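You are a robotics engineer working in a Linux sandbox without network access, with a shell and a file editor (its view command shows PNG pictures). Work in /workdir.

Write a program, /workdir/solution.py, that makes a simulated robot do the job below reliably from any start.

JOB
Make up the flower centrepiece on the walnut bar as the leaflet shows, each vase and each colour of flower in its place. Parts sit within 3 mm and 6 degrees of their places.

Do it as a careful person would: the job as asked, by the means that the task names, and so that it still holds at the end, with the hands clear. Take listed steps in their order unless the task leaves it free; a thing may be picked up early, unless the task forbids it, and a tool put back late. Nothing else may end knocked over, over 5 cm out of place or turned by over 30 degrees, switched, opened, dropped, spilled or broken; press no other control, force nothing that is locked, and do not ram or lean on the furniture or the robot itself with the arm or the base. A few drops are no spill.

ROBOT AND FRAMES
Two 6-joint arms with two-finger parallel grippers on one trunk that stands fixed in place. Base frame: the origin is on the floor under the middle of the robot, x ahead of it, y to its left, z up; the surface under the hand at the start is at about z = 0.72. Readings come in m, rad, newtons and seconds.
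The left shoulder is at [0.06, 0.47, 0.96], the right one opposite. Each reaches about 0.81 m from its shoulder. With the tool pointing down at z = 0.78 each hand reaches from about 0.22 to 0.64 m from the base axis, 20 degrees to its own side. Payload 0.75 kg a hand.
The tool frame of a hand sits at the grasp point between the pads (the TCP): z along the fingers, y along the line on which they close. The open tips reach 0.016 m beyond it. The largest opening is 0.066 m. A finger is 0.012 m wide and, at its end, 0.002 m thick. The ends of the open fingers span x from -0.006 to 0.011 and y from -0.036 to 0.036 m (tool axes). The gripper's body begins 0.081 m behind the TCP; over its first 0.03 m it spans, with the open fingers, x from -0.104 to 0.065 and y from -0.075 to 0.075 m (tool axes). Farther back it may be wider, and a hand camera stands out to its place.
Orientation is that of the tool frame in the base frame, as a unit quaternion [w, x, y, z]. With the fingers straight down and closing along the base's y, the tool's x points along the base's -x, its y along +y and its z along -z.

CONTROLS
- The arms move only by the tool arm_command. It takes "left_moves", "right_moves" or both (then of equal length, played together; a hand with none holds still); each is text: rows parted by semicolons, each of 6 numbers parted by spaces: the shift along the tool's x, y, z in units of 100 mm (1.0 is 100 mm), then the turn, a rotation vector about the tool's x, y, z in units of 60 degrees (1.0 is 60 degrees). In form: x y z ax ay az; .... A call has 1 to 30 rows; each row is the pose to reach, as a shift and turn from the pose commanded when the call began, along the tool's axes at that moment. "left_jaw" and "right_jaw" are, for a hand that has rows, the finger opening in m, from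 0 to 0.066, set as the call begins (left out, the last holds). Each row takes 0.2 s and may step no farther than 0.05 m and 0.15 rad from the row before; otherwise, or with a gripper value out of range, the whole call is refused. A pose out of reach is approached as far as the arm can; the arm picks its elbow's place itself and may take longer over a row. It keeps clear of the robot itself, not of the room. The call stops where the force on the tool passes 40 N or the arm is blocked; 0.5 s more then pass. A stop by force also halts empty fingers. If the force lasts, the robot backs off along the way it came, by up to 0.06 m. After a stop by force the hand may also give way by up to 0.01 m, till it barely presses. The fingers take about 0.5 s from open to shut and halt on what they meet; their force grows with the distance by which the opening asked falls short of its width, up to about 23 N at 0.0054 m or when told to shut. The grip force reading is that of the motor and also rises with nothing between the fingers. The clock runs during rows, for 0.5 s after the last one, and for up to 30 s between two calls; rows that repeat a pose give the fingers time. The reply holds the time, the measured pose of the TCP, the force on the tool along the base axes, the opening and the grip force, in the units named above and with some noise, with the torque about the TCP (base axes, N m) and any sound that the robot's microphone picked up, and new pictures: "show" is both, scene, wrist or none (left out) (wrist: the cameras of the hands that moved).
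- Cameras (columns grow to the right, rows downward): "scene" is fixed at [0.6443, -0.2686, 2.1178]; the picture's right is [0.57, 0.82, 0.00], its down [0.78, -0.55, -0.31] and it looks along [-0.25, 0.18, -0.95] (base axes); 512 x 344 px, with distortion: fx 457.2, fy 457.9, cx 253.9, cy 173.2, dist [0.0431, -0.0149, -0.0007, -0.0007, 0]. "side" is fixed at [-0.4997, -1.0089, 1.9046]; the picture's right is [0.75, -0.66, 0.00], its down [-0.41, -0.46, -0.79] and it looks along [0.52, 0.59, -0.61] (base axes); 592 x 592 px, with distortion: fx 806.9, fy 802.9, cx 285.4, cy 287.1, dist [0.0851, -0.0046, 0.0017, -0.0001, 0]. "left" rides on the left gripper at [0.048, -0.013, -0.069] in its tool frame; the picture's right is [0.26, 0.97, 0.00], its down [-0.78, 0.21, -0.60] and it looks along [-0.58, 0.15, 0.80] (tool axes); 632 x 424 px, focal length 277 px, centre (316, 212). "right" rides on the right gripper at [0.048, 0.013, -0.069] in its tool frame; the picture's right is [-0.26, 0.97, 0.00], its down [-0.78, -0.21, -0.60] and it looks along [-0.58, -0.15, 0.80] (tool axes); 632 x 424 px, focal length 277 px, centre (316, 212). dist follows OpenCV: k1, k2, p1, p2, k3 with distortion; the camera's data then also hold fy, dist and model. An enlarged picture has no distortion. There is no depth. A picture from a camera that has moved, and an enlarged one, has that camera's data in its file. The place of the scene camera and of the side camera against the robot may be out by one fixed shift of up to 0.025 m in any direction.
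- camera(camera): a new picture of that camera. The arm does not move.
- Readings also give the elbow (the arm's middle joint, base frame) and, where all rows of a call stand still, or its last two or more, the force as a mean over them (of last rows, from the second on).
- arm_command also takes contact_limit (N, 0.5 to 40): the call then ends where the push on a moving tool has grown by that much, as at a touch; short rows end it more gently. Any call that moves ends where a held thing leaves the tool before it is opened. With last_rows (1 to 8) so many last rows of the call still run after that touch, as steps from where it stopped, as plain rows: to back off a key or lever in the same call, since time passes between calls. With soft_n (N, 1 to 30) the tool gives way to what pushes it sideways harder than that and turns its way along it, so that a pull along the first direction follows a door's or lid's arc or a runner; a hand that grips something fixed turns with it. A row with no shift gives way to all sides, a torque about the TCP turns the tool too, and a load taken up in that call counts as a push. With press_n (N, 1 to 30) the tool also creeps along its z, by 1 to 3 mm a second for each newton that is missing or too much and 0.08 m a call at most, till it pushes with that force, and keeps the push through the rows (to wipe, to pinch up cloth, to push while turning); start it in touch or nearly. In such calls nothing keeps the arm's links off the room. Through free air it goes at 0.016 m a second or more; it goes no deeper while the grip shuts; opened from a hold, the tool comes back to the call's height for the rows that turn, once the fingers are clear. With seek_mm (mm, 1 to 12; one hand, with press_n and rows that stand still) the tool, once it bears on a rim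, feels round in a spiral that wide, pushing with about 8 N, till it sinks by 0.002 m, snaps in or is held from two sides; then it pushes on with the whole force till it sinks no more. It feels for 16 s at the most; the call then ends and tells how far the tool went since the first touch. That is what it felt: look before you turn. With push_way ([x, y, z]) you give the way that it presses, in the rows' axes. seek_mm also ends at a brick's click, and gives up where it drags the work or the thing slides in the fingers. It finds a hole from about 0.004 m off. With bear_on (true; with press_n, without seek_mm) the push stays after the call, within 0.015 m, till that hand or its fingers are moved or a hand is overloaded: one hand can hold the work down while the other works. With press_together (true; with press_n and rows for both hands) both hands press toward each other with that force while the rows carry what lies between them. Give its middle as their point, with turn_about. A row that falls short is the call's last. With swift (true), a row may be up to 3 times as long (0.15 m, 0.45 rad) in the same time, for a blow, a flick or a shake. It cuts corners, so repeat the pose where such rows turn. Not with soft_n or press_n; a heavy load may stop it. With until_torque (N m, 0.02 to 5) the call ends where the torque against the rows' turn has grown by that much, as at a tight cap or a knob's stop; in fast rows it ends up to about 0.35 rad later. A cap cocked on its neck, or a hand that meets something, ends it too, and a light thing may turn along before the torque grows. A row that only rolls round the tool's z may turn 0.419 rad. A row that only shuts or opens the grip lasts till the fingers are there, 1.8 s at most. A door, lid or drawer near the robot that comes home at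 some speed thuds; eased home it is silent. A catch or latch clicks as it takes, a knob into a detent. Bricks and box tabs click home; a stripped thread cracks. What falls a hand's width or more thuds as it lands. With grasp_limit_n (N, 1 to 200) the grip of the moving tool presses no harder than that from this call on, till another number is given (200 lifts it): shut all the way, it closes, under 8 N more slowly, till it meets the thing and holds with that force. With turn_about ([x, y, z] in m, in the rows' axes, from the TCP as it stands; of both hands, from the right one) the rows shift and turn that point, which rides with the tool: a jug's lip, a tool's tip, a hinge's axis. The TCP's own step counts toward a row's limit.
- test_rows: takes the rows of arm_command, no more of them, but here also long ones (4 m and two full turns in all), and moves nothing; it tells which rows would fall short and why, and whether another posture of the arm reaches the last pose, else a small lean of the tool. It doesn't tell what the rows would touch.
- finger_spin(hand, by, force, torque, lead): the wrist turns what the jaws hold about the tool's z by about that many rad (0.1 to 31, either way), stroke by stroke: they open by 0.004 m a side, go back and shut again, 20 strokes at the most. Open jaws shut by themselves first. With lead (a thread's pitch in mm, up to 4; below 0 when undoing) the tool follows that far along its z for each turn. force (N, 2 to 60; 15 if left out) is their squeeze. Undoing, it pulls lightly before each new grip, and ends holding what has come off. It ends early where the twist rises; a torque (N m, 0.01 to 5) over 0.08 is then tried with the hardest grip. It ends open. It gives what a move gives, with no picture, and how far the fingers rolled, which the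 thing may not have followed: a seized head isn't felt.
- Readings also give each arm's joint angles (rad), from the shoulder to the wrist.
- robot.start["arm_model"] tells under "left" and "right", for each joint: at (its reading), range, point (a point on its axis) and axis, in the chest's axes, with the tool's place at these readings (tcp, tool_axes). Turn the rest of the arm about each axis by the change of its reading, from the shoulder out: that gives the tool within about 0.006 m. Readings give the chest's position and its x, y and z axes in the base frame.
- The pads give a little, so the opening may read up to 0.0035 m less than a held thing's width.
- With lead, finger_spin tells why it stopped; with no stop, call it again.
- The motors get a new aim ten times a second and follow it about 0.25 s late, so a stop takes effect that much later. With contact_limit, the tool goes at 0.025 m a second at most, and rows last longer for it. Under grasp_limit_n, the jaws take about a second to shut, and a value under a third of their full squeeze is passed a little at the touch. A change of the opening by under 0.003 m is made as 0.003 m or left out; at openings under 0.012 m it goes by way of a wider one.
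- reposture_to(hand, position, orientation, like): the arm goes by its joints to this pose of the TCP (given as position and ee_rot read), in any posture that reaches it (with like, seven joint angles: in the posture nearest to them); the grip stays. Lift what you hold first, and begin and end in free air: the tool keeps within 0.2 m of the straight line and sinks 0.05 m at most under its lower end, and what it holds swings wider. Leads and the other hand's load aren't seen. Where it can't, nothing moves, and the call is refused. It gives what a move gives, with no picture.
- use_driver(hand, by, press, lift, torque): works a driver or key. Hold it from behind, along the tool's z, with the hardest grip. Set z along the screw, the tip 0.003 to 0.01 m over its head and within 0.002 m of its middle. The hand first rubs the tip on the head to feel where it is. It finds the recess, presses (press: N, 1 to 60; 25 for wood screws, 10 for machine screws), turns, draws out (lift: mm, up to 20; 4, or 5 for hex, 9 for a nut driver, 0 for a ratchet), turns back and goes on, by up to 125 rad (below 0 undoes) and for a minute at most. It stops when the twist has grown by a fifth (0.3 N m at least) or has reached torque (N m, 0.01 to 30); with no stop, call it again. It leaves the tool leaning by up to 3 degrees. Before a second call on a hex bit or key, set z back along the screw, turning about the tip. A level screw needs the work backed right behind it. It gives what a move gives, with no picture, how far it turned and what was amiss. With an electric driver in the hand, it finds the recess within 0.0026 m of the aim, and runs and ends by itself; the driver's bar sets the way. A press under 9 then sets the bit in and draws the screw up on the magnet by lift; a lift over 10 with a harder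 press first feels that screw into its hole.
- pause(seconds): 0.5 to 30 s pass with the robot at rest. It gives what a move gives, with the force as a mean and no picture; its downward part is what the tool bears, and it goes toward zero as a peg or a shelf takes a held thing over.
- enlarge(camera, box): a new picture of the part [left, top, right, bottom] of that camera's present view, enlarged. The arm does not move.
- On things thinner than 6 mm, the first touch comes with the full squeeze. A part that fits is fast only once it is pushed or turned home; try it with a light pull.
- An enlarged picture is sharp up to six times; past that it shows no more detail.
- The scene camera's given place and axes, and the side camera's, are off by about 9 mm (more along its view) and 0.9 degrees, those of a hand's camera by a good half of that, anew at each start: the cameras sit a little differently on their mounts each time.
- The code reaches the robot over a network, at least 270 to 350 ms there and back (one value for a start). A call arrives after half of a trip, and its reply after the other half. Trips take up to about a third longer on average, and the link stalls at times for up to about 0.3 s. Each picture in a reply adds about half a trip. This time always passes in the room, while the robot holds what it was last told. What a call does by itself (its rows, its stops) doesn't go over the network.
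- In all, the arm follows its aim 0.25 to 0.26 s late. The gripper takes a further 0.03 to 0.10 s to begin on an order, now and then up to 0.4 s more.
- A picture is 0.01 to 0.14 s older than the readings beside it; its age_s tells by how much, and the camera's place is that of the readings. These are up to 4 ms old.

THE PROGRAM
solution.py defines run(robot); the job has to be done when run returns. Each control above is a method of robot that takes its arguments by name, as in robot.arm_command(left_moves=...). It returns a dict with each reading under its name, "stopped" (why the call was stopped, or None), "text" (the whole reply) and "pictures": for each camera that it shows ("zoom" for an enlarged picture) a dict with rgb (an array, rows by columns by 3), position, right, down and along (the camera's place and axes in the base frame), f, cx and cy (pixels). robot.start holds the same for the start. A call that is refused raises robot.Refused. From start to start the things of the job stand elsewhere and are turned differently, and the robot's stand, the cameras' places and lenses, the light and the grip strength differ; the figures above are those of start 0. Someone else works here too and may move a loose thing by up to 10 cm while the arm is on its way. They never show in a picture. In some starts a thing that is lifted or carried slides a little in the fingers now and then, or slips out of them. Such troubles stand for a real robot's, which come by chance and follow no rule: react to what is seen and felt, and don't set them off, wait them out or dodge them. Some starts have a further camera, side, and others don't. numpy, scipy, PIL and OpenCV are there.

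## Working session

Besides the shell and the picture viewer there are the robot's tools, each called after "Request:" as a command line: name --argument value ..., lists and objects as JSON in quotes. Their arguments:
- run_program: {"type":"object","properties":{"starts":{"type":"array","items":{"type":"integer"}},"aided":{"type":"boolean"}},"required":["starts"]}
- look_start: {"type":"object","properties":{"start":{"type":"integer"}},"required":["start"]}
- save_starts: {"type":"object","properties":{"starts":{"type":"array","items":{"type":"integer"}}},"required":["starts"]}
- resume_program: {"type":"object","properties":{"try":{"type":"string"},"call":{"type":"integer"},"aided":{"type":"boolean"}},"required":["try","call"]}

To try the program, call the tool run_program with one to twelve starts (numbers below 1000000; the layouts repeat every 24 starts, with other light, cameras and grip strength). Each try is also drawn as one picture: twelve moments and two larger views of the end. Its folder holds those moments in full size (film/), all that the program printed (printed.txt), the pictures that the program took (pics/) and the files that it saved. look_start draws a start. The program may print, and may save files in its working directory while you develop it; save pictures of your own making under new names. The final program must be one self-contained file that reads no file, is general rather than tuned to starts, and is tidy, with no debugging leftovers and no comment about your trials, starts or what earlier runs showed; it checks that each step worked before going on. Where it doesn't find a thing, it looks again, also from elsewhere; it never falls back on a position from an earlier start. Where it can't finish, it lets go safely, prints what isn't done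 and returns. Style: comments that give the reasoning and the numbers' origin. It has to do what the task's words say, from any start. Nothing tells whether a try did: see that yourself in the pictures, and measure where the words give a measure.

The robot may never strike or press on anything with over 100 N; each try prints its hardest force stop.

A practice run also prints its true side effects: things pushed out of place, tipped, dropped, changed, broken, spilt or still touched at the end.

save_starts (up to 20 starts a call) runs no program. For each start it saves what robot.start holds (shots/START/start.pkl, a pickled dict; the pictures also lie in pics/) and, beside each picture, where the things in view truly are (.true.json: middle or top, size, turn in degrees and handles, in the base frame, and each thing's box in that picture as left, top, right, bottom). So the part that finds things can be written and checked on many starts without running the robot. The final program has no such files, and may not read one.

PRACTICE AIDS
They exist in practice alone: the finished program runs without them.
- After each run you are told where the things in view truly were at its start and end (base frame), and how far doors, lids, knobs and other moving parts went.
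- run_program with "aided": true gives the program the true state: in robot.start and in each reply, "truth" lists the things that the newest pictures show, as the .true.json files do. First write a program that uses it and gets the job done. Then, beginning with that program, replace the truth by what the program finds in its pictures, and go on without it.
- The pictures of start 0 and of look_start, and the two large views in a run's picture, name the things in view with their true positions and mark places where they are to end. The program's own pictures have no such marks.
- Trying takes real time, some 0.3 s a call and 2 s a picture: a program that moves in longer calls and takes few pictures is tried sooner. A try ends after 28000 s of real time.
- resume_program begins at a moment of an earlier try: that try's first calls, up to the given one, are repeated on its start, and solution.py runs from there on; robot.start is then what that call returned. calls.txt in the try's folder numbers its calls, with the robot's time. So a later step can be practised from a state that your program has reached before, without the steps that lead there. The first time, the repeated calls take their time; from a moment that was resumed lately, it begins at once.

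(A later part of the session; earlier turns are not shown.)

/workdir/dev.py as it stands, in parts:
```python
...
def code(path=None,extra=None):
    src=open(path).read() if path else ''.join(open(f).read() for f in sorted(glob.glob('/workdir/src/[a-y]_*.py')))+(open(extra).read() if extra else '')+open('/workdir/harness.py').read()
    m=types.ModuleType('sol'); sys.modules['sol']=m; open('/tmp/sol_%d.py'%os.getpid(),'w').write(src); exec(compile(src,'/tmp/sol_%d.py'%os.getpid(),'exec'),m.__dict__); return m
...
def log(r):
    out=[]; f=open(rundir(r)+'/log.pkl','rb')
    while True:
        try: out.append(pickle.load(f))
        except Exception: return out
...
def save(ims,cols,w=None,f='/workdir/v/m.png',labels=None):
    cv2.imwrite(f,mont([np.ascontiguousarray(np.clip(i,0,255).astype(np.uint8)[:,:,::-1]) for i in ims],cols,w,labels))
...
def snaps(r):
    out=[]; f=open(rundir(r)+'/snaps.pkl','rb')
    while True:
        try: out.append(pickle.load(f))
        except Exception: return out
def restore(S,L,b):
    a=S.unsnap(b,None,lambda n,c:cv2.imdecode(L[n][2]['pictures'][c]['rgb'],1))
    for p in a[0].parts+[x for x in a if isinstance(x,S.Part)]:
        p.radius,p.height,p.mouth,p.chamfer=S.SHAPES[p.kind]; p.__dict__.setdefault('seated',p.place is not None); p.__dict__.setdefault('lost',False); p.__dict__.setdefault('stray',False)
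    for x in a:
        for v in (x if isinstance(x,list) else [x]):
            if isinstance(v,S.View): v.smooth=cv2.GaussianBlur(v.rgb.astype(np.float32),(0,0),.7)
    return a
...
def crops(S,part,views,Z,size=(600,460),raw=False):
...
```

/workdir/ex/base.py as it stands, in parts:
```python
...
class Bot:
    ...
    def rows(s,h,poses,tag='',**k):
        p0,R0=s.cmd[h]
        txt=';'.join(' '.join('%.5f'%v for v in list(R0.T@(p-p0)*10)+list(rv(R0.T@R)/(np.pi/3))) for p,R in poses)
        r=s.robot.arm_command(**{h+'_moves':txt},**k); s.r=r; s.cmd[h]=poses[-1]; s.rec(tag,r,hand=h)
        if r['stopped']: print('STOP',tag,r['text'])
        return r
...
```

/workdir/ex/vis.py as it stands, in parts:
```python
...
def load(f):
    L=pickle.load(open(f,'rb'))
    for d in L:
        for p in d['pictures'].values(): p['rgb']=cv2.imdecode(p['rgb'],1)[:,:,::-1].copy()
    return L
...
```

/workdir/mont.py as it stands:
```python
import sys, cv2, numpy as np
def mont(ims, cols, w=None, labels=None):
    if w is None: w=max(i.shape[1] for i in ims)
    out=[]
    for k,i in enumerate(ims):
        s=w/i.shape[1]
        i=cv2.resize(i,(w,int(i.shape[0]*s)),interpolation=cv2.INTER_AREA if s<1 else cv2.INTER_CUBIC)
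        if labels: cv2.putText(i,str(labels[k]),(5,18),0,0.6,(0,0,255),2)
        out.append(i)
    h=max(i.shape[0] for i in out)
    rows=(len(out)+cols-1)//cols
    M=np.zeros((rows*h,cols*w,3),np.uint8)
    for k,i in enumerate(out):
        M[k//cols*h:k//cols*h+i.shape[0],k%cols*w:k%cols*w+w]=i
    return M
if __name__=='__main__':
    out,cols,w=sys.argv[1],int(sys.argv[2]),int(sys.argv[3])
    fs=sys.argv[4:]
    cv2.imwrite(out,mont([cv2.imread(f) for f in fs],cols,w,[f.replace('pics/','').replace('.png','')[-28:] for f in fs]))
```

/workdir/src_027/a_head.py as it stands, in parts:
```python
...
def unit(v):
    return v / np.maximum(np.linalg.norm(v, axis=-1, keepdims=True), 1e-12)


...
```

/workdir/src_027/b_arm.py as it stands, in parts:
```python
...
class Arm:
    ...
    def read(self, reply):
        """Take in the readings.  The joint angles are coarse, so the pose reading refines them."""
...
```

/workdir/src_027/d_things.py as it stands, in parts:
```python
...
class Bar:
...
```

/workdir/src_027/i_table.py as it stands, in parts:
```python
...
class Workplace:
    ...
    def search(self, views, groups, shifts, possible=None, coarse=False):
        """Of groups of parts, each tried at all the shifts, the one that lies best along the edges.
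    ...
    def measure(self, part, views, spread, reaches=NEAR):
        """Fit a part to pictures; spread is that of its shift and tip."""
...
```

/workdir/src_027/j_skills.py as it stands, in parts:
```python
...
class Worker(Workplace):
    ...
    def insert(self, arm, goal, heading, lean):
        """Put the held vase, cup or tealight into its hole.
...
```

```bash
cd /workdir; awk -F'[][ ]' '$2>=985 && $2<=1075' runs/027_start43/notes.txt | grep -v "] way\|align" | cut -c1-150
```

```text
[986 2341s] measure flower [[83, 110]] [  0.8  -0.1   0.5  -5.3 -29.3] 0.75 0.024
[986 2341s] locate [-1.  -6.9  0.7] 0.7545
[986 2341s] take flower ('right', 0.126, 0) 20.0000 1.0991
[988 2348s] measure flower [[61, 68], [87, 106]] [  0.    0.    0.4  -9.2 -15.8] 0.85 0.004
[988 2348s] locate [-1.5  8.7  0.4] 0.8506
[993 2357s] shut [0.5 0.  0.2] 0.0386
[994 2360s] === plan flower red 5 held 0.9941 direct 0.7525 relay 0
[995 2366s] watch left 0.6773 0.2600 [-162.2465   28.    ]
[1000 2377s] measure flower [[87, 134], [94, 113]] [  0.    1.8   1.6 -18.2 -20.5] 0.73 0.003
[1000 2377s] measure flower [[86, 134], [94, 113]] [  0.   -0.3   1.5 -18.   14.2] 0.73 0.003
[1000 2377s] insert flower 5 right 0 [0.67 0.65 0.85 0.   1.63 0.74]
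[1004 2384s] measure flower [[89, 134], [96, 114]] [-0.2 -0.2  0.3  0.8  3.2] 0.75 0.003
[1004 2384s] measure flower [[60, 142], [81, 115]] [-0.3 -0.1 -0.  -0.6 13.1] 0.55 0.004
[1010 2395s] measure flower [[52, 68], [45, 51]] [  1.3  -4.2  -0.1 -18.   56.6] 0.82 0.005
[1010 2395s] lowered [6.3 4.1 6.3] [-3.   0.6]
[1011 2401s] SETBACK the stem missed the vase
[1014 2412s] find_bar 200 200 [  2.4   1.3 -12.2]
[1016 2412s] survey False 20 {'red': 1, 'white': 2, 'yellow': 2}
[1016 2412s] === plan flower red 5 held 0.9941 direct 0.5648 relay 0
[1017 2422s] watch left 0.7727 0.2600 [-172.2467   20.    ]
[1023 2435s] measure flower [[68, 134], [94, 114]] [ -1.    3.9   0.   17.8 -51.5] 0.63 0.002
[1023 2435s] measure flower [[75, 126], [82, 114]] [  0.1   0.5  -0.6   2.5 -12.8] 0.65 0.002
[1023 2435s] measure flower [[58, 130], [97, 114]] [ -0.    0.1   2.4 -12.7   9.1] 0.57 0.003
[1023 2435s] REPLAN
[1023 2435s] === plan flower red 5 held 0.9942 direct 0.5678 relay 0
[1024 2446s] watch left 0.7092 0.2600 [-162.294   28.   ]
[1029 2454s] measure flower [[65, 126], [30, 114]] [ 1.  -0.2 -1.5  1.5  4.1] 0.40 0.003
[1029 2454s] measure flower [[70, 120], [52, 113]] [ -0.2   0.2  -0.3   6.4 -15.9] 0.52 0.002
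[1029 2454s] measure flower [[80, 120], [71, 113]] [  1.    1.   -1.9  -2.7 -12.8] 0.65 0.002
[1029 2454s] REPLAN
[1029 2454s] === plan flower red 5 held 0.9942 direct 0.5679 relay 0
[1030 2464s] watch left 0.8386 0.2600 [-172.3194   28.    ]
[1035 2471s] measure flower [[82, 122], [38, 113]] [-1.9 -0.7  0.1 17.5  6. ] 0.47 0.002
[1035 2471s] measure flower [[80, 130], [96, 114]] [-0.6  0.8 -0.6 10.3 -4.5] 0.72 0.002
[1035 2471s] REPLAN
[1035 2471s] === plan flower red 5 held 0.9943 direct 0.5653 relay 0
[1036 2478s] watch left 0.7288 0.2600 [-172.2953   20.    ]
[1041 2485s] measure flower [[59, 130], [93, 113]] [-0.  -0.3  1.5 -2.6 11.4] 0.58 0.003
[1041 2485s] measure flower [[80, 126], [78, 114]] [  0.6   0.6   1.1 -10.7 -17.1] 0.66 0.002
[1041 2485s] measure flower [[37, 130], [101, 118]] [ -0.    0.3   0.2 -20.2 -11.1] 0.42 0.003
[1041 2485s] REPLAN
[1041 2485s] === plan flower red 5 held 0.9943 direct 0.5679 relay 0
[1042 2496s] watch left 0.7749 0.2600 [-172.3132   20.    ]
[1047 2502s] measure flower [[77, 126], [75, 114]] [-0.1 -0.2 -0.7  3.1  3.2] 0.63 0.002
[1047 2502s] measure flower [[67, 130], [64, 114]] [ 0.1 -0.5 -0.8 -0.2 -2.6] 0.54 0.003
[1047 2502s] measure flower [[79, 126], [75, 114]] [ 0.8  0.  -1.5  2.8  3.2] 0.64 0.002
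[1047 2502s] insert flower 5 right 0 [0.57 0.55 1.06 0.27 1.43 0.6 ]
[1051 2512s] measure flower [[74, 126], [73, 114]] [-0.3  0.6 -0.3  3.4 -5.5] 0.61 0.002
[1051 2512s] measure flower [[78, 126], [73, 114]] [-0.3  0.4 -0.2  3.  -3.1] 0.63 0.002
[1051 2512s] measure flower [[74, 126], [74, 115]] [-0.2  0.3  0.5  3.4 -5.4] 0.61 0.002
[1055 2525s] measure flower [[48, 64], [38, 56]] [ 0.8 -1.5  0.  -7.8 17.6] 0.72 0.004
[1055 2525s] measure flower [[38, 68], [35, 54]] [  0.8   0.7  -0.6  -2.9 -28.8] 0.60 0.005
[1055 2525s] measure flower [[48, 64], [38, 56]] [  0.5   0.5   0.1  -2.9 -15.2] 0.72 0.004
[1055 2525s] lowered [3.8 1.6 4.7] [-1.2  1.2]
[1057 2531s] home [-1.6  0.7  1. ] [-1.2  1.5]
[1057 2531s] inserted flower 5 0
[1062 2538s] measure flower [[44, 44], [2, 50]] [-0.3 -0.1 -0.2 11.7 -7.8] 0.24 0.027
[1062 2538s] unclear flower 5 [-3.5  2.3  0.1] [ 4.4 -4.1] 0.2429
[1062 2538s] watch left 0.7546 0.2600 [10.5514 28.    ]
[1064 2548s] watch right 0.9238 0.1700 [ 4.7807 36.    ]
[1070 2557s] measure flower [[27, 86], [34, 86]] [ 0.3 -0.1  0.4 -8.5 -1.4] 0.35 0.006
[1070 2557s] unclear flower 5 [3.5 2.9 1. ] [-2.6 -7.8] 0.3547
[1070 2557s] watch left 0.8805 0.2100 [-10.828  20.   ]
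[1072 2563s] watch right 0.8660 0.1700 [16.1413 28.    ]
```

```bash
cd /workdir; cat > ex/ms2.py <<'E'
import sys; sys.path.insert(0,'/workdir')
from dev import *
S=code(); ims=[]; lab=[]; Z=float(os.environ.get('Z',.17)); cache={}
for a in sys.argv[1:]:
    r,n=a.split(':')[:2]; k=int((a.split(':')+[0])[2])
    if r not in cache: cache[r]=log(r),snaps(r)
    L,SN=cache[r]; b=[s for s in SN if s[0]==int(n) and s[1]=='measure'][k][2]
    job,part,views,spread,reaches=restore(S,L,b); m=job.measure(part,views,spread,reaches)
    c=crops(S,m.part,views,Z,(int(os.environ.get('W',390)),460),bool(os.environ.get('RAW'))); ims+=c; lab+=[a[-9:]]*len(c)
save(ims,int(os.environ.get('C',4)),labels=lab)
E
python3 ex/ms2.py 027_start43:1000 027_start43:1023 027_start43:1047:2 027_start43:1055:2
```

```text
[0 0s] measure flower [[87, 134], [94, 113]] [  0.    1.8   1.6 -18.2 -20.5] 0.73 0.003
[0 0s] measure flower [[68, 134], [94, 114]] [ -1.    3.9   0.   17.8 -51.5] 0.63 0.002
[0 0s] measure flower [[79, 126], [75, 114]] [ 0.8  0.  -1.5  2.8  3.2] 0.64 0.002
[0 0s] measure flower [[48, 64], [38, 56]] [  0.5   0.5   0.1  -2.9 -15.2] 0.72 0.004
```

View /workdir/v/m.png

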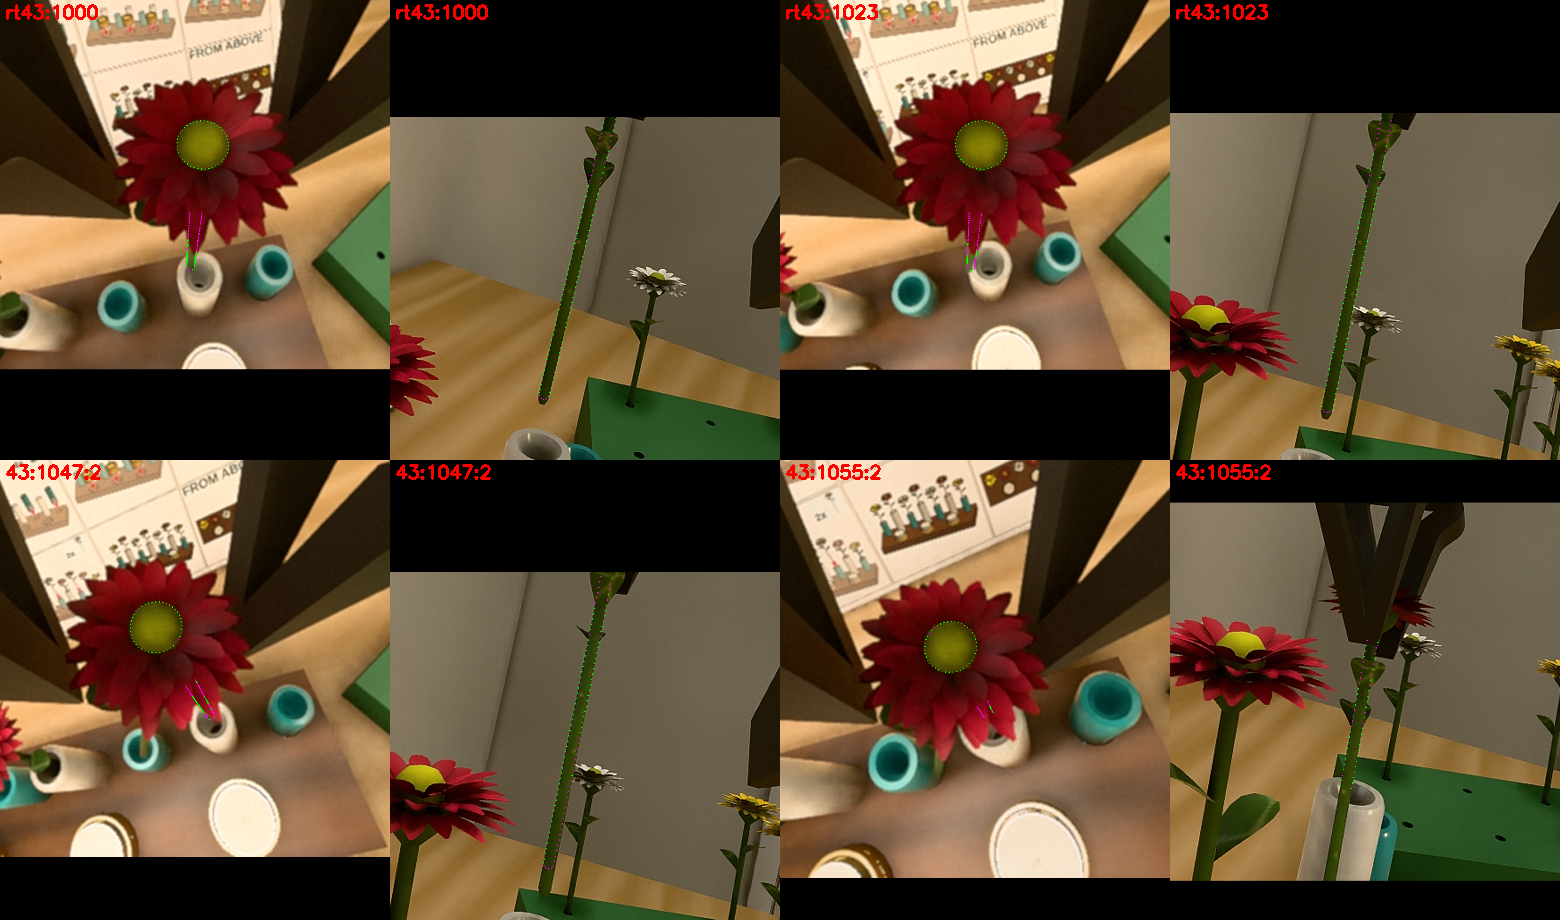

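```bash
cd /workdir; f() { awk -F'[][ ]' -v a=$2 -v b=$3 '$2>=a && $2<=b' runs/027_start$1/notes.txt | grep -v "] way\|align\|find_bar\|survey" | cut -c1-130 | sed 's/ [0-9]*s\]/]/; s/measure flower/m/; s/  */ /g'; }; f 40 1712 1772 | head -24; echo ...; f 40 1925 2002; cat runs/027_start40/printed.txt
```

```text
[1712] watch right 0.5984 0.1700 [-7.2423 46. ]
[1714] measure tealight [[22, 71], [29, 73]] [ -0.1 0. 0.1 -39.1 -22.2] 0.35 0.015
[1714] NB stray tealight [ 0.462 -0.172 0.76 ] [-0.02 -0.49 -0.87] 0.3542
[1723] === plan flower white 2 free 0.6373 direct 0.6373 relay 0
[1723] watch right 0.5052 0.2100 [-18.2318 36. ]
[1726] m [[37, 49]] [-0.2 0.9 0. 26.4 8.2] 0.76 0.026
[1726] locate [-3.6 7.7 0.9] 0.7551
[1726] take flower ('right', 0.126, 72) -16.0000 0.1277
[1729] m [[26, 37], [28, 34]] [ -0.8 -1.1 0. -11.4 25. ] 0.76 0.017
[1729] locate [ 0.9 -4.6 -0.4] 0.7606
[1730] STOP right chest axes: [[1.0, 0.0, 0.0], [0.0, 1.0, 0.0], [0.0, 0.0, 1.0]]
[1730] SETBACK the right arm stopped: out of reach
[1739] === plan flower white 2 free 0.6307 direct 0.5998 relay 0
[1739] watch right 0.5997 0.2100 [-18.22 36. ]
[1742] m [[31, 38]] [-0. 0.6 0. 7.4 2.6] 0.82 0.030
[1742] locate [-2.4 5.6 0.4] 0.8158
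[1742] take flower ('right', 0.126, 80) -12.0000 0.0666
[1745] m [[29, 37], [27, 34]] [ -0. 0.9 -0. -12.4 -22. ] 0.79 0.016
[1745] locate [ 2.3 -7.3 -0.4] 0.7887
[1746] STOP right chest axes: [[1.0, 0.0, 0.0], [0.0, 1.0, 0.0], [0.0, 0.0, 1.0]]
[1746] SETBACK the right arm stopped: out of reach
[1755] === plan flower white 2 free 0.6307 direct 0.4612 relay 0
[1755] watch right 0.5856 0.2100 [-28.2204 36. ]
[1757] m [[60, 64]] [ 0.1 0.4 -0.1 -11.3 -1.7] 0.94 0.028
...
[1925] m [[17, 23], [57, 68]] [ 1.2 0.8 0. -6.1 -1.5] 0.81 0.016
[1925] END flower 2 [-4. 2.3 0.8] [ 8.3 -3.6] 0.8132
[1925] SETBACK the flower does not sit right
[1935] === plan flower white 2 free 0.4757 direct 0.2559 relay 0.4737
[1935] watch right 0.6443 0.2600 [-17.4623 28. ]
[1937] m [[70, 86]] [ -0.4 -0.1 -0.1 27.1 -17.4] 0.81 0.025
[1937] locate [1.9 0.1 0.1] 0.8140
[1937] take flower ('right', 0.088, 74) -8.0000 0.0657
[1940] m [[36, 50], [69, 86]] [-0.3 -0.2 -0.2 31.9 -5.4] 0.77 0.008
[1940] locate [-0.2 -0.8 -0.3] 0.7721
[1943] shut [0.1 0.4 0.1] 0.0027
[1944] === plan flower white 2 held 0.4757 direct 0.2323 relay 0.4757
[1947] watch left 1.1283 0.1700 [-199.5288 20. ]
[1953] m [[31, 45], [13, 63]] [-0.7 0.8 0. 19.3 1.2] 0.38 0.007
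[1953] m [[36, 47], [12, 64]] [ -0.1 -0.2 -0. -42.6 -17.2] 0.36 0.006
[1953] m [[37, 46], [64, 82]] [-0.1 0.6 -0. 7.6 8.6] 0.79 0.007
[1953] REPLAN
[1953] === plan flower white 2 held 0.4757 direct 0 relay 0.4757
[1954] watch left 0.7795 0.1700 [-209.6347 20. ]
[1959] m [[31, 45], [93, 103]] [ 0.3 -0.5 -0.8 -0.8 -3.8] 0.83 0.006
[1959] hand over 1.0262 ('left', 0.126, 72) ('right', 0.088, 74)
[1964] m [[40, 46], [12, 30]] [ -1.2 2.1 0. 0.4 -10.9] 0.60 0.027
[1964] m [[50, 55], [13, 32]] [-0.2 0.8 0.2 5.2 11.8] 0.60 0.027
[1964] m [[52, 59], [13, 41]] [ 0.4 -0.6 -0.5 -28.6 -2.7] 0.50 0.022
[1969] shut [-1.9 0.1 -0.9] 0.0000
[1971] SETBACK the fingers did not close on the flower
[1982] === plan flower white 2 held 0.4757 direct 0 relay 0.4757
[1984] watch left 1.1167 0.1700 [-209.3647 20. ]
[1990] m [[44, 48], [16, 75]] [-0.1 0.4 0. -4. -4.5] 0.37 0.006
[1990] m [[41, 45], [62, 73]] [ -0.1 0. -0. 18.1 -19.8] 0.87 0.006
[1990] REPLAN
[1990] === plan flower white 2 held 0.4757 direct 0 relay 0.4757
[1991] watch left 1.1065 0.1700 [-179.3899 20. ]
[1996] m [[38, 45], [66, 75]] [ 0.2 0.3 -0. 4.3 5.6] 0.87 0.006
[1996] hand over 1.0303 ('left', 0.126, 72) ('right', 0.088, 74)
[2002] m [[40, 45], [10, 29]] [ -0.5 1.1 0. 0. -17.9] 0.56 0.022
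[2002] m [[51, 52], [9, 29]] [ 0.2 1.9 0.5 20.5 20.7] 0.53 0.023
[2002] m [[38, 58], [10, 24]] [ -0.4 1.6 -1.4 14.5 -16.6] 0.59 0.012
[2002] REPLAN
[2002] === plan flower white 2 held 0.4757 direct 0 relay 0
[2002] SETBACK no way to bring a flower to socket 2
The tealight at socket 10 cannot be made out, nor is it anywhere else.
The cup at socket 10 cannot be made out, nor is it anywhere else.
The tealight at socket 10 cannot be made out, nor is it anywhere else.
The cup at socket 10 cannot be made out, nor is it anywhere else.
The tealight at socket 10 cannot be made out, nor is it anywhere else.
Given up: no way to bring a flower to socket 2
Not done (part, socket): white flower 3
```

```bash
cd /workdir; f() { awk -F'[][ ]' -v a=$2 -v b=$3 '$2>=a && $2<=b' runs/027_start$1/notes.txt | grep -v "] way\|align\|find_bar\|survey" | cut -c1-130 | sed 's/ [0-9]*s\]/]/; s/measure flower/m/; s/  */ /g'; }; f 43 1345 1361;  echo ...; f 43 1500 1745 | grep -v "\] m "; cat runs/027_start43/printed.txt
```

```text
[1351] === plan flower white 4 free 0.3199 direct 0.3199 relay 0
[1351] watch right 0.8336 0.1700 [-0.984 56. ]
[1353] m [[98, 110]] [ 0.5 0.7 -0.2 13. -9.5] 0.89 0.023
[1353] locate [ 4. 3.7 -0.1] 0.8909
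[1353] take flower ('right', 0.126, 72) -92.0000 0.6701
[1356] m [[32, 35], [96, 110]] [ 0.1 -0.4 -0.1 8.3 6.2] 0.88 0.009
[1356] locate [-5.9 1.4 0. ] 0.8828
[1359] shut [-1.2 0.2 -0. ] 0.0401
[1360] === plan flower white 4 held 0.3199 direct 0.3439 relay 0
[1361] STOP right chest axes: [[1.0, 0.0, 0.0], [0.0, 1.0, 0.0], [0.0, 0.0, 1.0]]
[1361] SETBACK the right arm stopped: out of reach
...
[1506] === plan flower white 4 free 0.3102 direct 0.2404 relay 0
[1506] watch right 0.6098 0.2100 [-34.8572 46. ]
[1508] locate [ 0.3 -0.6 0.1] 0.7619
[1508] take flower ('right', 0.088, 74) -24.0000 0.6547
[1510] locate [ 0.6 0.3 -0.1] 0.7615
[1518] shut [-0.8 -0.9 0.9] 0.0084
[1520] SETBACK the fingers did not close on the flower
[1530] === plan flower white 4 free 0.3102 direct 0.1899 relay 0
[1530] watch right 1.2249 0.1700 [13.1148 36. ]
[1532] locate [-0.6 3. 0.4] 0.8485
[1532] take flower ('right', 0.126, 0) 80.0000 0.4367
[1535] locate [ 4.3 -1.8 -0.6] 0.8800
[1538] shut [-0.4 -0.6 1.4] 0.0384
[1539] === plan flower white 4 held 0.3102 direct 0.1734 relay 0
[1541] watch left 1.1653 0.3300 [-1.5201 28. ]
[1547] REPLAN
[1547] === plan flower white 4 held 0.3080 direct 0.2140 relay 0
[1549] watch left 0.9481 0.2600 [-195.5133 20. ]
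[1554] insert flower 4 right 0 [ 0.77 0.77 0.74 -0.07 1.55 -0.84]
[1567] lowered [ 1.2 20.9 6.9] [-2.2 -9.3]
[1568] SETBACK the stem missed the vase
[1580] === plan flower white 4 held 0.3044 direct 0.1345 relay 0
[1581] watch left 1.0576 0.3300 [-191.514 28. ]
[1586] insert flower 4 right 0 [ 0.73 0.97 0.34 0.03 1.84 -0.8 ]
[1596] lowered [1.4 4.5 2.1] [-1.9 -1. ]
[1616] lowered [1. 4.3 5.8] [-2.1 -0.9]
[1636] lowered [1.3 1.8 5.8] [-1.7 -0.1]
[1656] lowered [-0. 2.4 3.9] [-1.8 -0.3]
[1676] lowered [0.4 0.9 6.8] [-1.4 0.1]
[1692] home [-2.2 0.8 4. ] [-2.3 -0.2]
[1692] inserted flower 4 0
[1692] SETBACK the right arm cannot follow the line
[1703] === plan flower white 4 held 0.3037 direct 0.0893 relay 0
[1704] watch left 1.0243 0.2600 [-201.58 20. ]
[1710] insert flower 4 right 0 [ 0.73 0.99 0.32 0.04 1.86 -0.79]
[1710] SETBACK the right arm cannot follow the line
[1720] === plan flower white 4 held 0.3027 direct 0.0608 relay 0
[1720] SETBACK no clear way for the right arm
[1727] === plan flower white 4 held 0.3027 direct 0.0456 relay 0
[1727] SETBACK no clear way for the right arm
[1734] === plan flower white 4 held 0.3027 direct 0.0342 relay 0
[1734] SETBACK no clear way for the right arm
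[1741] === plan flower white 4 held 0.3027 direct 0 relay 0
[1741] SETBACK no way to bring a flower to socket 4
The flower at socket 6 cannot be made out, nor is it anywhere else.
Given up: no way to bring a flower to socket 4
Not done (part, socket): white flower 5
```

```bash
cd /workdir; cat ex/fl2.py; python3 - <<'E'
import sys; sys.path.insert(0,'/workdir')
from dev import *
for r,n in (('027_start40',1730),('027_start40',1746),('027_start43',1361)):
    L=log(r); print([l for l in L[n][2]['text'].splitlines() if 'reach' in l], [L[n][2][s+'_joint angles'] for s in ('right',)], len(L[n][1]['right_moves'].split(';')))
E
```

```text
import sys; sys.path.insert(0,'/workdir')
import glob,re,math,dev,numpy as np
S=dev.code(); rows=[]
for d in sorted(glob.glob('/workdir/runs/%s*'%sys.argv[1])):
    t=open(d+'/notes.txt').read().splitlines(); L=None
    for i,l in enumerate(t):
        if 'inserted flower' in l:
            L=L or dev.log(d.split('/')[-1]); n=int(l.split()[0][1:]); idx=int(l.split()[4])
            tk=[x for x in t[:i] if '] take ' in x or 'hand over' in x][-1]; g=re.search(r"\('(\w+)', ([\d.]+), (\d+)\)",tk)
            b=[x for x in L[0][2]['truth'] if 'bar' in x['name']][0]; B=S.Bar(*b['centre'][:2],np.radians(b['yaw'])); s=B.socket(idx)
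            w,x,y,z=L[n+1][2][g[1]+'_ee_rot']; A=S.Rotation.from_quat([x,y,z,w]).as_matrix(); Y=S.unit(A[:,1]*[1,1,0]); H=np.cross(Y,S.UP)
            o=[]; c0=None
            for k in (n,n+1,n+2,n+3):
                f=[x for x in L[k][2].get('truth',[]) if 'chrys' in x['name'] and S.norm((np.array(x['centre'])-s)[:2])<.015]
                if f: c=np.array(f[0]['centre']); c0=c if c0 is None else c0; o.append('%d(%2.0f,%2.0f)'%(f[0]['tilt'],(c-c0)@H*1000,(c-c0)@Y*1000))
                else: o.append('   -    ')
            lean=B.axes[:,1]*(1 if idx%2 else -1)
            rows.append((int(g[3]),'%s %4d %s/%s fl%d lean.Y %4.1f %s'%(d[-2:],n,g[1][0],g[3],idx,lean@Y,' '.join(o))))
for r in sorted(rows): print(r[1])
['right hand out of reach, approached as far as the arm can: row 3 (row 3: joint 2 at its end (1 is at the shoulder); short by 0.005 m and 0.052 rad)'] [[1.248, 1.227, 0.0, 0.562, -1.306, 1.424, 1.756]] 4
['right hand out of reach, approached as far as the arm can: row 2 (row 2: joint 2 at its end (1 is at the shoulder); short by 0.004 m and 0.052 rad)'] [[1.267, 1.225, 0.0, 0.703, -1.487, 1.417, 1.852]] 2
['right hand out of reach, approached as far as the arm can: row 9 (row 9: joint 5 at its end (1 is at the shoulder); short by 0.019 m and 0.0 rad)'] [[0.925, 0.19, 0.0, 1.772, -0.813, 2.187, 2.37]] 30
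```

```bash
cd /workdir; python3 - <<'E'
import pickle; s=pickle.load(open('shots/0/start.pkl','rb')); print(s['arm_model']['left']['range'])
E
cat > ex/fl3.py <<'E'
import sys; sys.path.insert(0,'/workdir')
import glob,re,math,dev,numpy as np
S=dev.code(); rows=[]
num=lambda s:[float(f) for f in re.findall(r'-?\d+\.\d*',s)]
for d in sorted(sum([glob.glob('/workdir/runs/%s*'%a) for a in sys.argv[1:]],[])):
    t=open(d+'/notes.txt').read().splitlines(); L=None
    for i,l in enumerate(t):
        if 'inserted flower' in l:
            L=L or dev.log(d.split('/')[-1]); n=int(l.split()[0][1:]); idx=int(l.split()[4])
            tk=[x for x in t[:i] if '] take ' in x or 'hand over' in x][-1]; g=re.search(r"\('(\w+)', ([\d.]+), (\d+)\)",tk)
            home=num(t[i-1].split('home')[1]); e=[x for x in t[i:i+40] if 'END flower %d'%idx in x]
            if not e or 'SETBACK' in t[i+1]: continue
            e=num(e[0].split('flower')[1]); b=[x for x in L[0][2]['truth'] if 'bar' in x['name']][0]; B=S.Bar(*b['centre'][:2],np.radians(b['yaw']))
            side=g[1]; w,x,y,z=L[n+1][2][side+'_ee_rot']; A=S.Rotation.from_quat([x,y,z,w]).as_matrix(); Y=S.unit(A[:,1]*[1,1,0]); H=np.cross(Y,S.UP)
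            if H@A[:,2]<0 and int(g[3])>5: H,Y=-H,-Y
            M=np.array([H,Y])@B.axes[:,:2]; dp=(np.array(L[n+1][2][side+'_position'])-L[n][2][side+'_position'])*1000
            f=lambda v:'(%4.1f %4.1f)'%tuple(M@v)
            rows.append((float(g[2]),int(g[3]),math.hypot(*e[3:5]),'%s %4d %s%d/%2s fl%d w%.1f>%.0f foot%s z%4.1f lean%s jump(%4.1f %4.1f %4.1f) -> %s %s'%(d[-2:],n,side[0],float(g[2])*1000,g[3],idx,1000*L[n][2][side+'_grip_width'],1000*L[n+1][2][side+'_grip_width'],f(home[:2]),home[2],f(home[3:5]),dp@H,dp@Y,dp[2],f(e[3:5]),'X'*(math.hypot(*e[3:5])>4.5))))
for r in sorted(rows): print(r[3])
E
python3 ex/fl3.py 027 | sed 's/  */ /g'
```

```text
[[-3.05433, 3.05433], [-1.81514, 1.22173], [0.0, 0.0], [0.03491, 3.10669], [-3.05433, 3.05433], [-1.8326, 2.19911], [-3.05433, 3.05433]]Traceback (most recent call last):
  File "/workdir/ex/fl3.py", line 16, in <module>
    M=np.array([H,Y])@B.axes[:,:2]; dp=(np.array(L[n+1][2][side+'_position'])-L[n][2][side+'_position'])*1000
                                                                              ~~~~~~~^^^^^^^^^^^^^^^^^^
KeyError: 'right_position'
```

```bash
cd /workdir; sed -i "s/side=g\[1\]; w,x/side=g[1]; m=n-(L[n][0]=='enlarge'); w,x/; s/L\[n\]\[2\]\[side/L[m][2][side/g" ex/fl3.py; python3 ex/fl3.py 027 | sed 's/  */ /g; s/( /(/g; s/foot//; s/lean/ /; s/jump/ /'
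```

```text
42 950 r126/20 fl5 w39.8>60 (1.6 0.0) z 1.0  (2.0 0.6)  (0.3 1.2 -0.2) -> (1.9 0.3) 
62 924 r126/20 fl5 w39.4>60 (1.3 -0.5) z 1.0  (2.0 -0.3)  (-0.3 -0.3 0.3) -> (2.5 0.1) 
40 927 r126/20 fl5 w38.4>60 (0.8 0.5) z 0.6  (2.2 0.1)  (0.9 -1.0 0.2) -> (2.7 -1.1) 
45 888 r126/20 fl5 w37.7>60 (1.6 0.3) z 1.7  (2.1 -0.1)  (-0.5 -0.2 0.3) -> (5.1 5.6) X
63 940 r126/35 fl5 w38.7>60 (2.4 -0.1) z 0.5  (1.3 0.2)  (-0.3 0.8 -0.2) -> (1.6 0.3) 
62 779 r126/35 fl3 w39.4>60 (1.7 -1.0) z 1.4  (1.5 -0.2)  (0.6 0.4 -0.5) -> (1.8 -0.2) 
42 1046 r126/35 fl6 w39.0>60 (-2.1 0.1) z 0.7  (-1.3 -0.2)  (-0.3 0.4 0.0) -> (-1.8 -0.1) 
45 925 r126/35 fl5 w38.8>60 (1.7 0.1) z 1.0  (2.0 0.3)  (0.1 0.4 0.5) -> (2.0 0.1) 
63 1043 l126/35 fl0 w39.4>60 (-2.0 -0.9) z 0.9  (-1.1 -0.0)  (0.4 -0.4 0.0) -> (-2.2 0.0) 
47 850 r126/35 fl5 w38.1>60 (1.5 -0.3) z 0.8  (2.3 0.5)  (0.2 -0.1 0.0) -> (2.2 0.8) 
42 1609 l126/35 fl1 w39.8>60 (1.8 0.7) z 0.8  (1.6 -0.2)  (0.2 0.3 0.5) -> (2.5 -0.7) 
42 827 r126/35 fl3 w39.4>60 (0.8 0.2) z 1.3  (2.3 0.3)  (0.4 -0.4 0.4) -> (2.7 0.5) 
43 883 r126/35 fl3 w39.4>60 (1.6 0.6) z 0.4  (1.6 0.3)  (0.5 0.2 1.0) -> (2.7 0.4) 
45 986 l126/35 fl0 w37.9>60 (-1.6 -0.9) z 1.1  (-1.2 -0.1)  (-0.4 0.2 -0.5) -> (-2.7 -0.8) 
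43 973 l126/35 fl1 w39.4>60 (1.1 1.1) z 0.8  (2.1 0.0)  (0.3 -0.1 0.2) -> (2.8 -0.2) 
45 810 r126/35 fl3 w39.4>60 (1.3 0.3) z 0.6  (2.0 -0.2)  (0.1 -0.6 0.4) -> (3.0 -0.1) 
49 1338 r126/35 fl6 w38.2>60 (-1.3 0.7) z 0.4  (-1.6 -0.2)  (-0.3 -0.7 -0.5) -> (-3.0 -0.7) 
70 1281 r126/35 fl5 w38.6>60 (1.3 0.9) z 1.2  (2.1 0.8)  (0.7 -1.7 -0.3) -> (2.8 1.3) 
33 1036 r126/35 fl6 w38.4>60 (-1.5 -0.1) z 1.1  (-1.4 -0.6)  (-0.7 0.7 0.9) -> (-3.2 0.3) 
40 838 r126/35 fl3 w39.2>60 (1.1 -0.1) z 0.8  (2.1 0.1)  (0.4 -0.4 0.0) -> (3.2 -0.0) 
33 880 l126/35 fl1 w39.2>60 (0.9 0.2) z 0.4  (2.2 -0.5)  (-0.7 0.7 -0.4) -> (3.1 -0.8) 
40 1042 r126/35 fl6 w39.1>60 (-1.9 -0.0) z 1.0  (-2.6 -0.9)  (-0.1 -0.6 0.2) -> (-3.0 -1.7) 
33 929 r126/35 fl5 w39.2>60 (2.0 1.2) z 0.8  (1.4 0.4)  (0.3 -0.7 -0.3) -> (3.7 -0.2) 
42 911 l126/35 fl1 w39.0>60 (1.0 0.0) z 1.4  (2.3 0.2)  (0.7 -0.6 0.2) -> (4.1 0.2) 
47 807 l126/35 fl1 w39.4>60 (2.1 -0.0) z 1.7  (1.6 -0.3)  (-0.8 0.6 -0.2) -> (4.2 -0.4) 
63 868 l126/35 fl1 w39.4>60 (1.1 -0.6) z 1.1  (1.7 0.2)  (-0.8 0.6 0.3) -> (4.1 1.9) 
45 1025 r126/35 fl6 w39.1>60 (-2.3 0.7) z 1.1  (-1.4 0.1)  (1.5 -0.7 0.8) -> (-3.2 -4.0) X
62 834 l126/35 fl1 w38.5>60 (1.1 -0.1) z 1.6  (2.1 0.0)  (1.3 -0.0 0.7) -> (-2.2 5.8) X
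42 1748 r126/35 fl5 w39.0>60 (2.6 0.4) z 1.1  (1.7 0.4)  (-0.1 0.0 -0.2) -> (-6.5 4.3) X
49 1129 r126/35 fl5 w38.5>59 (1.4 -0.4) z 0.5  (2.2 0.1)  (0.2 -0.0 0.3) -> (7.9 2.6) X
62 981 l126/35 fl0 w37.4>60 (-1.0 -0.7) z 1.0  (-1.5 0.2)  (0.6 -0.0 0.2) -> (-8.5 -0.6) X
40 1368 r126/35 fl6 w38.8>60 (-1.1 0.8) z 1.1  (-1.6 -0.2)  (-0.1 0.4 -0.6) -> (-7.7 -4.2) X
43 1283 r126/50 fl6 w37.7>56 (2.5 0.4) z 0.7  (1.3 -0.0)  (-0.3 -0.2 -0.8) -> (1.4 0.3) 
49 1295 l126/50 fl0 w39.2>60 (-0.2 2.3) z 1.7  (-0.6 1.9)  (-1.1 -0.5 -1.0) -> (-0.4 2.0) 
45 851 r126/50 fl1 w39.0>60 (1.7 0.3) z 1.3  (1.7 -0.1)  (0.5 0.1 0.3) -> (2.2 -0.1) 
47 748 r126/50 fl3 w38.9>60 (2.5 0.1) z 1.5  (1.8 -0.2)  (-0.4 -0.5 -2.3) -> (2.5 -0.1) 
49 1031 r126/50 fl3 w39.2>60 (1.9 -0.3) z 1.4  (1.6 0.3)  (1.0 1.2 2.6) -> (2.5 0.7) 
40 885 r126/50 fl1 w39.3>60 (1.9 -0.2) z 1.5  (1.8 0.4)  (0.1 -0.6 0.5) -> (2.7 -0.1) 
62 879 l126/50 fl1 w39.2>60 (1.7 0.3) z 0.4  (1.4 -0.3)  (-0.5 -1.8 -0.8) -> (2.7 -0.6) 
63 807 r126/50 fl3 w39.4>60 (1.7 -0.9) z 0.4  (2.0 0.1)  (-0.4 -0.4 -0.4) -> (2.9 0.2) 
70 1387 l126/50 fl0 w40.5>60 (-0.6 0.4) z 0.9  (-2.3 0.2)  (0.0 0.2 -0.5) -> (-2.9 0.8) 
33 825 l126/50 fl3 w39.2>60 (1.1 0.2) z 1.6  (2.0 -0.3)  (1.8 0.5 5.6) -> (3.0 -0.2) 
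45 1064 r126/50 fl6 w39.1>60 (-1.5 -0.8) z 1.7  (-1.8 0.2)  (-0.0 1.0 0.4) -> (-3.4 0.7) 
63 904 l126/50 fl1 w39.4>60 (0.4 -0.1) z 1.0  (2.2 -0.1)  (0.5 -1.6 0.8) -> (3.7 -0.2) 
40 1471 r126/50 fl6 w39.1>60 (-2.1 1.9) z 2.0  (-2.3 -0.8)  (2.0 0.9 0.3) -> (-3.5 -3.4) X
70 995 r126/50 fl3 w39.4>60 (2.3 -0.1) z 0.5  (1.7 -0.1)  (-0.0 -0.4 0.0) -> (8.1 -0.2) X
43 927 r126/50 fl1 w39.4>60 (1.6 -0.3) z 1.4  (2.1 0.2)  (-1.4 -0.8 -4.6) -> (1.1 8.2) X
49 1166 r126/50 fl5 w39.2>60 (2.4 -0.2) z 1.3  (1.8 0.0)  (0.4 0.6 1.4) -> (8.5 -0.8) X
42 1800 r126/50 fl5 w39.0>60 (1.5 0.6) z 0.8  (2.0 -0.1)  (-0.2 -0.1 1.0) -> (7.0 -5.2) X
42 870 r126/50 fl1 w39.4>60 (1.9 -0.6) z 1.0  (1.5 -0.1)  (-1.0 -0.8 -4.4) -> (8.8 0.3) X
47 951 r126/62 fl6 w39.8>60 (-2.1 -0.5) z 0.3  (-1.1 0.1)  (0.5 0.5 1.4) -> (-2.3 0.6) 
62 1066 r126/62 fl6 w40.2>60 (-1.9 -0.6) z 0.5  (-1.6 -0.4)  (-0.2 0.3 0.0) -> (-2.6 -0.4) 
49 1202 r126/62 fl5 w39.6>59 (2.0 -0.4) z 1.1  (1.9 0.5)  (0.2 0.4 0.3) -> (2.8 0.7) 
40 1514 r126/62 fl6 w40.0>60 (-1.3 -0.1) z 1.4  (-2.2 0.1)  (0.0 -0.6 -0.1) -> (-3.1 0.2) 
40 987 l126/62 fl0 w39.8>60 (-1.3 0.5) z 0.9  (-1.8 -0.2)  (-0.3 -1.5 0.2) -> (-3.3 -0.2) 
33 995 l126/62 fl0 w40.0>60 (-1.9 0.1) z 0.5  (-1.9 0.4)  (0.0 -0.2 0.5) -> (-3.4 0.8) 
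42 1844 r126/62 fl5 w39.0>60 (2.0 0.3) z 0.9  (1.6 0.4)  (0.1 1.7 0.3) -> (3.6 -0.1) 
63 1083 r126/62 fl6 w40.0>60 (-1.3 0.0) z 1.3  (-1.9 -0.0)  (0.2 -0.5 0.6) -> (-3.8 0.1) 
47 912 l126/62 fl0 w39.8>60 (-1.4 0.2) z 1.6  (-1.2 0.1)  (0.6 -0.5 0.7) -> (-4.0 0.9) 
70 1431 r126/62 fl6 w39.7>52 (-2.1 0.5) z 1.3  (-1.7 0.4)  (0.9 0.4 0.9) -> (-4.3 1.1) 
70 1048 r126/62 fl3 w39.4>60 (1.6 0.4) z 0.4  (1.7 -0.1)  (0.5 -0.8 0.1) -> (3.7 3.1) X
70 1184 l126/62 fl1 w39.7>60 (1.9 -0.6) z 0.8  (1.4 -0.4)  (-0.2 0.8 -0.3) -> (3.6 -3.9) X
43 1194 l126/62 fl0 w39.4>60 (-0.6 -0.0) z 1.0  (-1.5 -0.6)  (-0.1 -0.7 0.0) -> (-7.4 -2.5) X
42 1411 r126/62 fl4 w40.2>48 (-1.5 0.3) z 1.4  (-2.1 0.7)  (0.1 -0.0 -0.2) -> (-8.0 0.7) X
42 1354 r126/62 fl4 w40.2>52 (-3.4 1.4) z 6.4  (0.0 -0.2)  (-0.1 -0.9 0.0) -> (-8.3 -0.7) X
33 781 r126/62 fl3 w39.5>59 (1.9 0.8) z 1.2  (1.2 0.2)  (0.8 1.2 4.4) -> (8.4 1.3) X
49 1085 r126/72 fl1 w39.2>60 (2.4 0.4) z 0.6  (0.8 0.2)  (0.2 -0.2 0.9) -> (1.6 0.1) 
40 1881 l126/72 fl2 w40.0>52 (-1.5 -0.4) z 0.8  (-1.4 -0.6)  (-0.1 0.6 -1.4) -> (-1.5 0.8) 
62 1188 r126/72 fl4 w40.1>56 (-2.1 0.2) z 1.5  (-1.5 -0.1)  (0.0 -0.1 0.4) -> (-1.9 -0.0) 
70 1086 r126/72 fl3 w39.4>60 (1.5 0.3) z 0.5  (1.6 0.0)  (0.2 0.4 0.7) -> (2.2 -0.3) 
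33 1095 l126/72 fl2 w40.3>56 (-2.2 0.1) z 0.6  (-1.2 -0.3)  (-0.3 0.4 -1.5) -> (-2.3 -0.8) 
70 1231 l126/72 fl1 w39.7>60 (1.3 -0.5) z 0.6  (1.9 -0.4)  (0.2 0.7 0.7) -> (2.5 -0.2) 
40 1123 r126/72 fl4 w40.2>48 (-1.4 0.3) z 0.8  (-1.8 0.9)  (0.5 0.8 0.3) -> (-2.6 0.5) 
43 1334 r126/72 fl2 w39.4>48 (-1.3 -0.1) z 1.3  (-2.0 0.2)  (-0.6 -0.9 -2.8) -> (-2.7 0.2) 
47 1042 r126/72 fl4 w39.1>56 (-1.9 -0.1) z 0.9  (-1.8 0.5)  (-0.3 -1.0 -0.5) -> (-2.6 1.0) 
43 1234 l126/72 fl0 w39.4>60 (-1.5 -0.2) z 0.4  (-1.6 -0.9)  (-0.0 -0.4 -0.9) -> (-2.3 -2.1) 
45 1158 r126/72 fl4 w39.8>52 (-1.4 -0.2) z 1.5  (-1.3 -0.1)  (0.3 -0.3 0.8) -> (-3.2 0.1) 
62 1021 l126/72 fl0 w39.4>60 (-1.6 0.3) z 0.5  (-1.9 -0.6)  (-0.1 1.1 0.2) -> (-3.2 0.1) 
70 1566 r126/72 fl4 w39.4>52 (-1.0 0.4) z 1.0  (-1.8 0.2)  (-0.2 -0.3 -0.7) -> (-3.2 0.5) 
33 1136 r126/72 fl4 w40.3>52 (-1.0 0.0) z 1.4  (-1.7 0.5)  (-0.3 -0.5 0.1) -> (-3.3 0.7) 
62 1134 l126/72 fl2 w39.8>60 (-0.7 -0.2) z 1.2  (-2.0 -0.7)  (0.4 -0.2 0.1) -> (-3.4 -0.5) 
49 1495 r126/72 fl4 w39.2>56 (-1.4 0.0) z 1.3  (-1.9 0.8)  (-0.3 -0.2 -0.9) -> (-3.2 1.7) 
70 1471 r126/72 fl6 w39.4>52 (-1.6 0.9) z 1.4  (-1.5 0.4)  (0.6 0.3 -0.9) -> (-3.7 0.8) 
42 1142 l126/72 fl2 w40.2>48 (-1.7 -0.3) z 1.0  (-1.7 -0.5)  (-0.1 0.4 0.1) -> (-3.7 -1.1) 
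45 1116 r126/72 fl2 w40.1>48 (-1.4 -0.1) z 1.6  (-0.8 0.9)  (-0.1 -0.1 -1.0) -> (-3.6 1.2) 
40 1081 r126/72 fl2 w39.3>48 (-2.2 -0.9) z 0.5  (-0.6 -0.5)  (-0.0 -0.2 -1.0) -> (-4.0 0.6) 
42 1459 r126/72 fl4 w39.8>48 (-1.2 0.7) z 1.6  (-2.1 0.0)  (-0.4 -0.3 0.0) -> (-3.9 -1.5) 
70 1140 r126/72 fl1 w40.2>60 (0.6 0.5) z 0.8  (2.1 -0.2)  (0.4 0.3 0.8) -> (4.4 -0.6) 
63 1002 l126/72 fl0 w39.4>48 (-1.9 -0.4) z 0.8  (-1.2 -0.4)  (0.3 0.2 0.3) -> (-4.2 -1.9) X
42 1090 r126/72 fl2 w39.4>48 (-0.9 -0.1) z 1.6  (-1.8 0.1)  (-0.1 0.2 0.2) -> (-5.5 1.5) X
42 1204 r126/72 fl4 w40.2>60 (-2.9 2.0) z 7.8  (-0.2 -0.6)  (-0.4 -0.7 -1.6) -> (-7.8 -1.2) X
43 1490 r126/72 fl4 w39.6>48 (-0.3 0.9) z 1.8  (-1.5 0.6)  (-3.2 -0.9 -5.6) -> (6.8 -4.6) X
42 1298 r126/72 fl4 w40.2>56 (-0.9 -0.1) z 1.5  (-2.4 -0.6)  (0.2 0.1 1.0) -> (-8.2 -0.9) X
42 1247 r126/72 fl4 w39.0>48 (-0.9 -0.3) z 1.5  (-1.9 0.3)  (-0.0 0.5 0.3) -> (-8.4 1.9) X
40 1837 r126/72 fl2 w40.0>48 (1.3 -0.4) z-0.5  (-3.7 0.3)  (0.1 0.2 -0.6) -> (-8.3 -2.4) X
63 1241 l126/80 fl2 w40.0>60 (-2.6 0.1) z 0.4  (-1.6 0.1)  (-0.9 -0.6 -0.3) -> (-2.0 0.2) 
49 1452 l126/80 fl2 w39.2>60 (-1.2 -0.0) z 0.9  (-1.8 -0.1)  (-0.6 -0.4 -2.1) -> (-2.3 -0.1) 
47 995 r126/80 fl2 w40.1>60 (-1.7 -0.1) z 1.0  (-2.0 -0.4)  (0.2 -0.1 1.1) -> (-2.7 -0.9) 
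70 1519 r126/80 fl2 w39.7>52 (-1.7 0.2) z 0.7  (-1.8 0.1)  (0.0 0.0 -0.5) -> (-3.0 -0.1) 
42 1002 r126/80 fl0 w40.2>48 (-1.4 -0.3) z 0.7  (-1.7 0.4)  (-0.0 0.5 -0.5) -> (-3.1 0.8) 
40 1920 l126/80 fl2 w40.0>52 (-1.6 1.2) z 0.7  (-1.1 0.1)  (0.2 -0.2 0.1) -> (-1.8 -8.9) X
```

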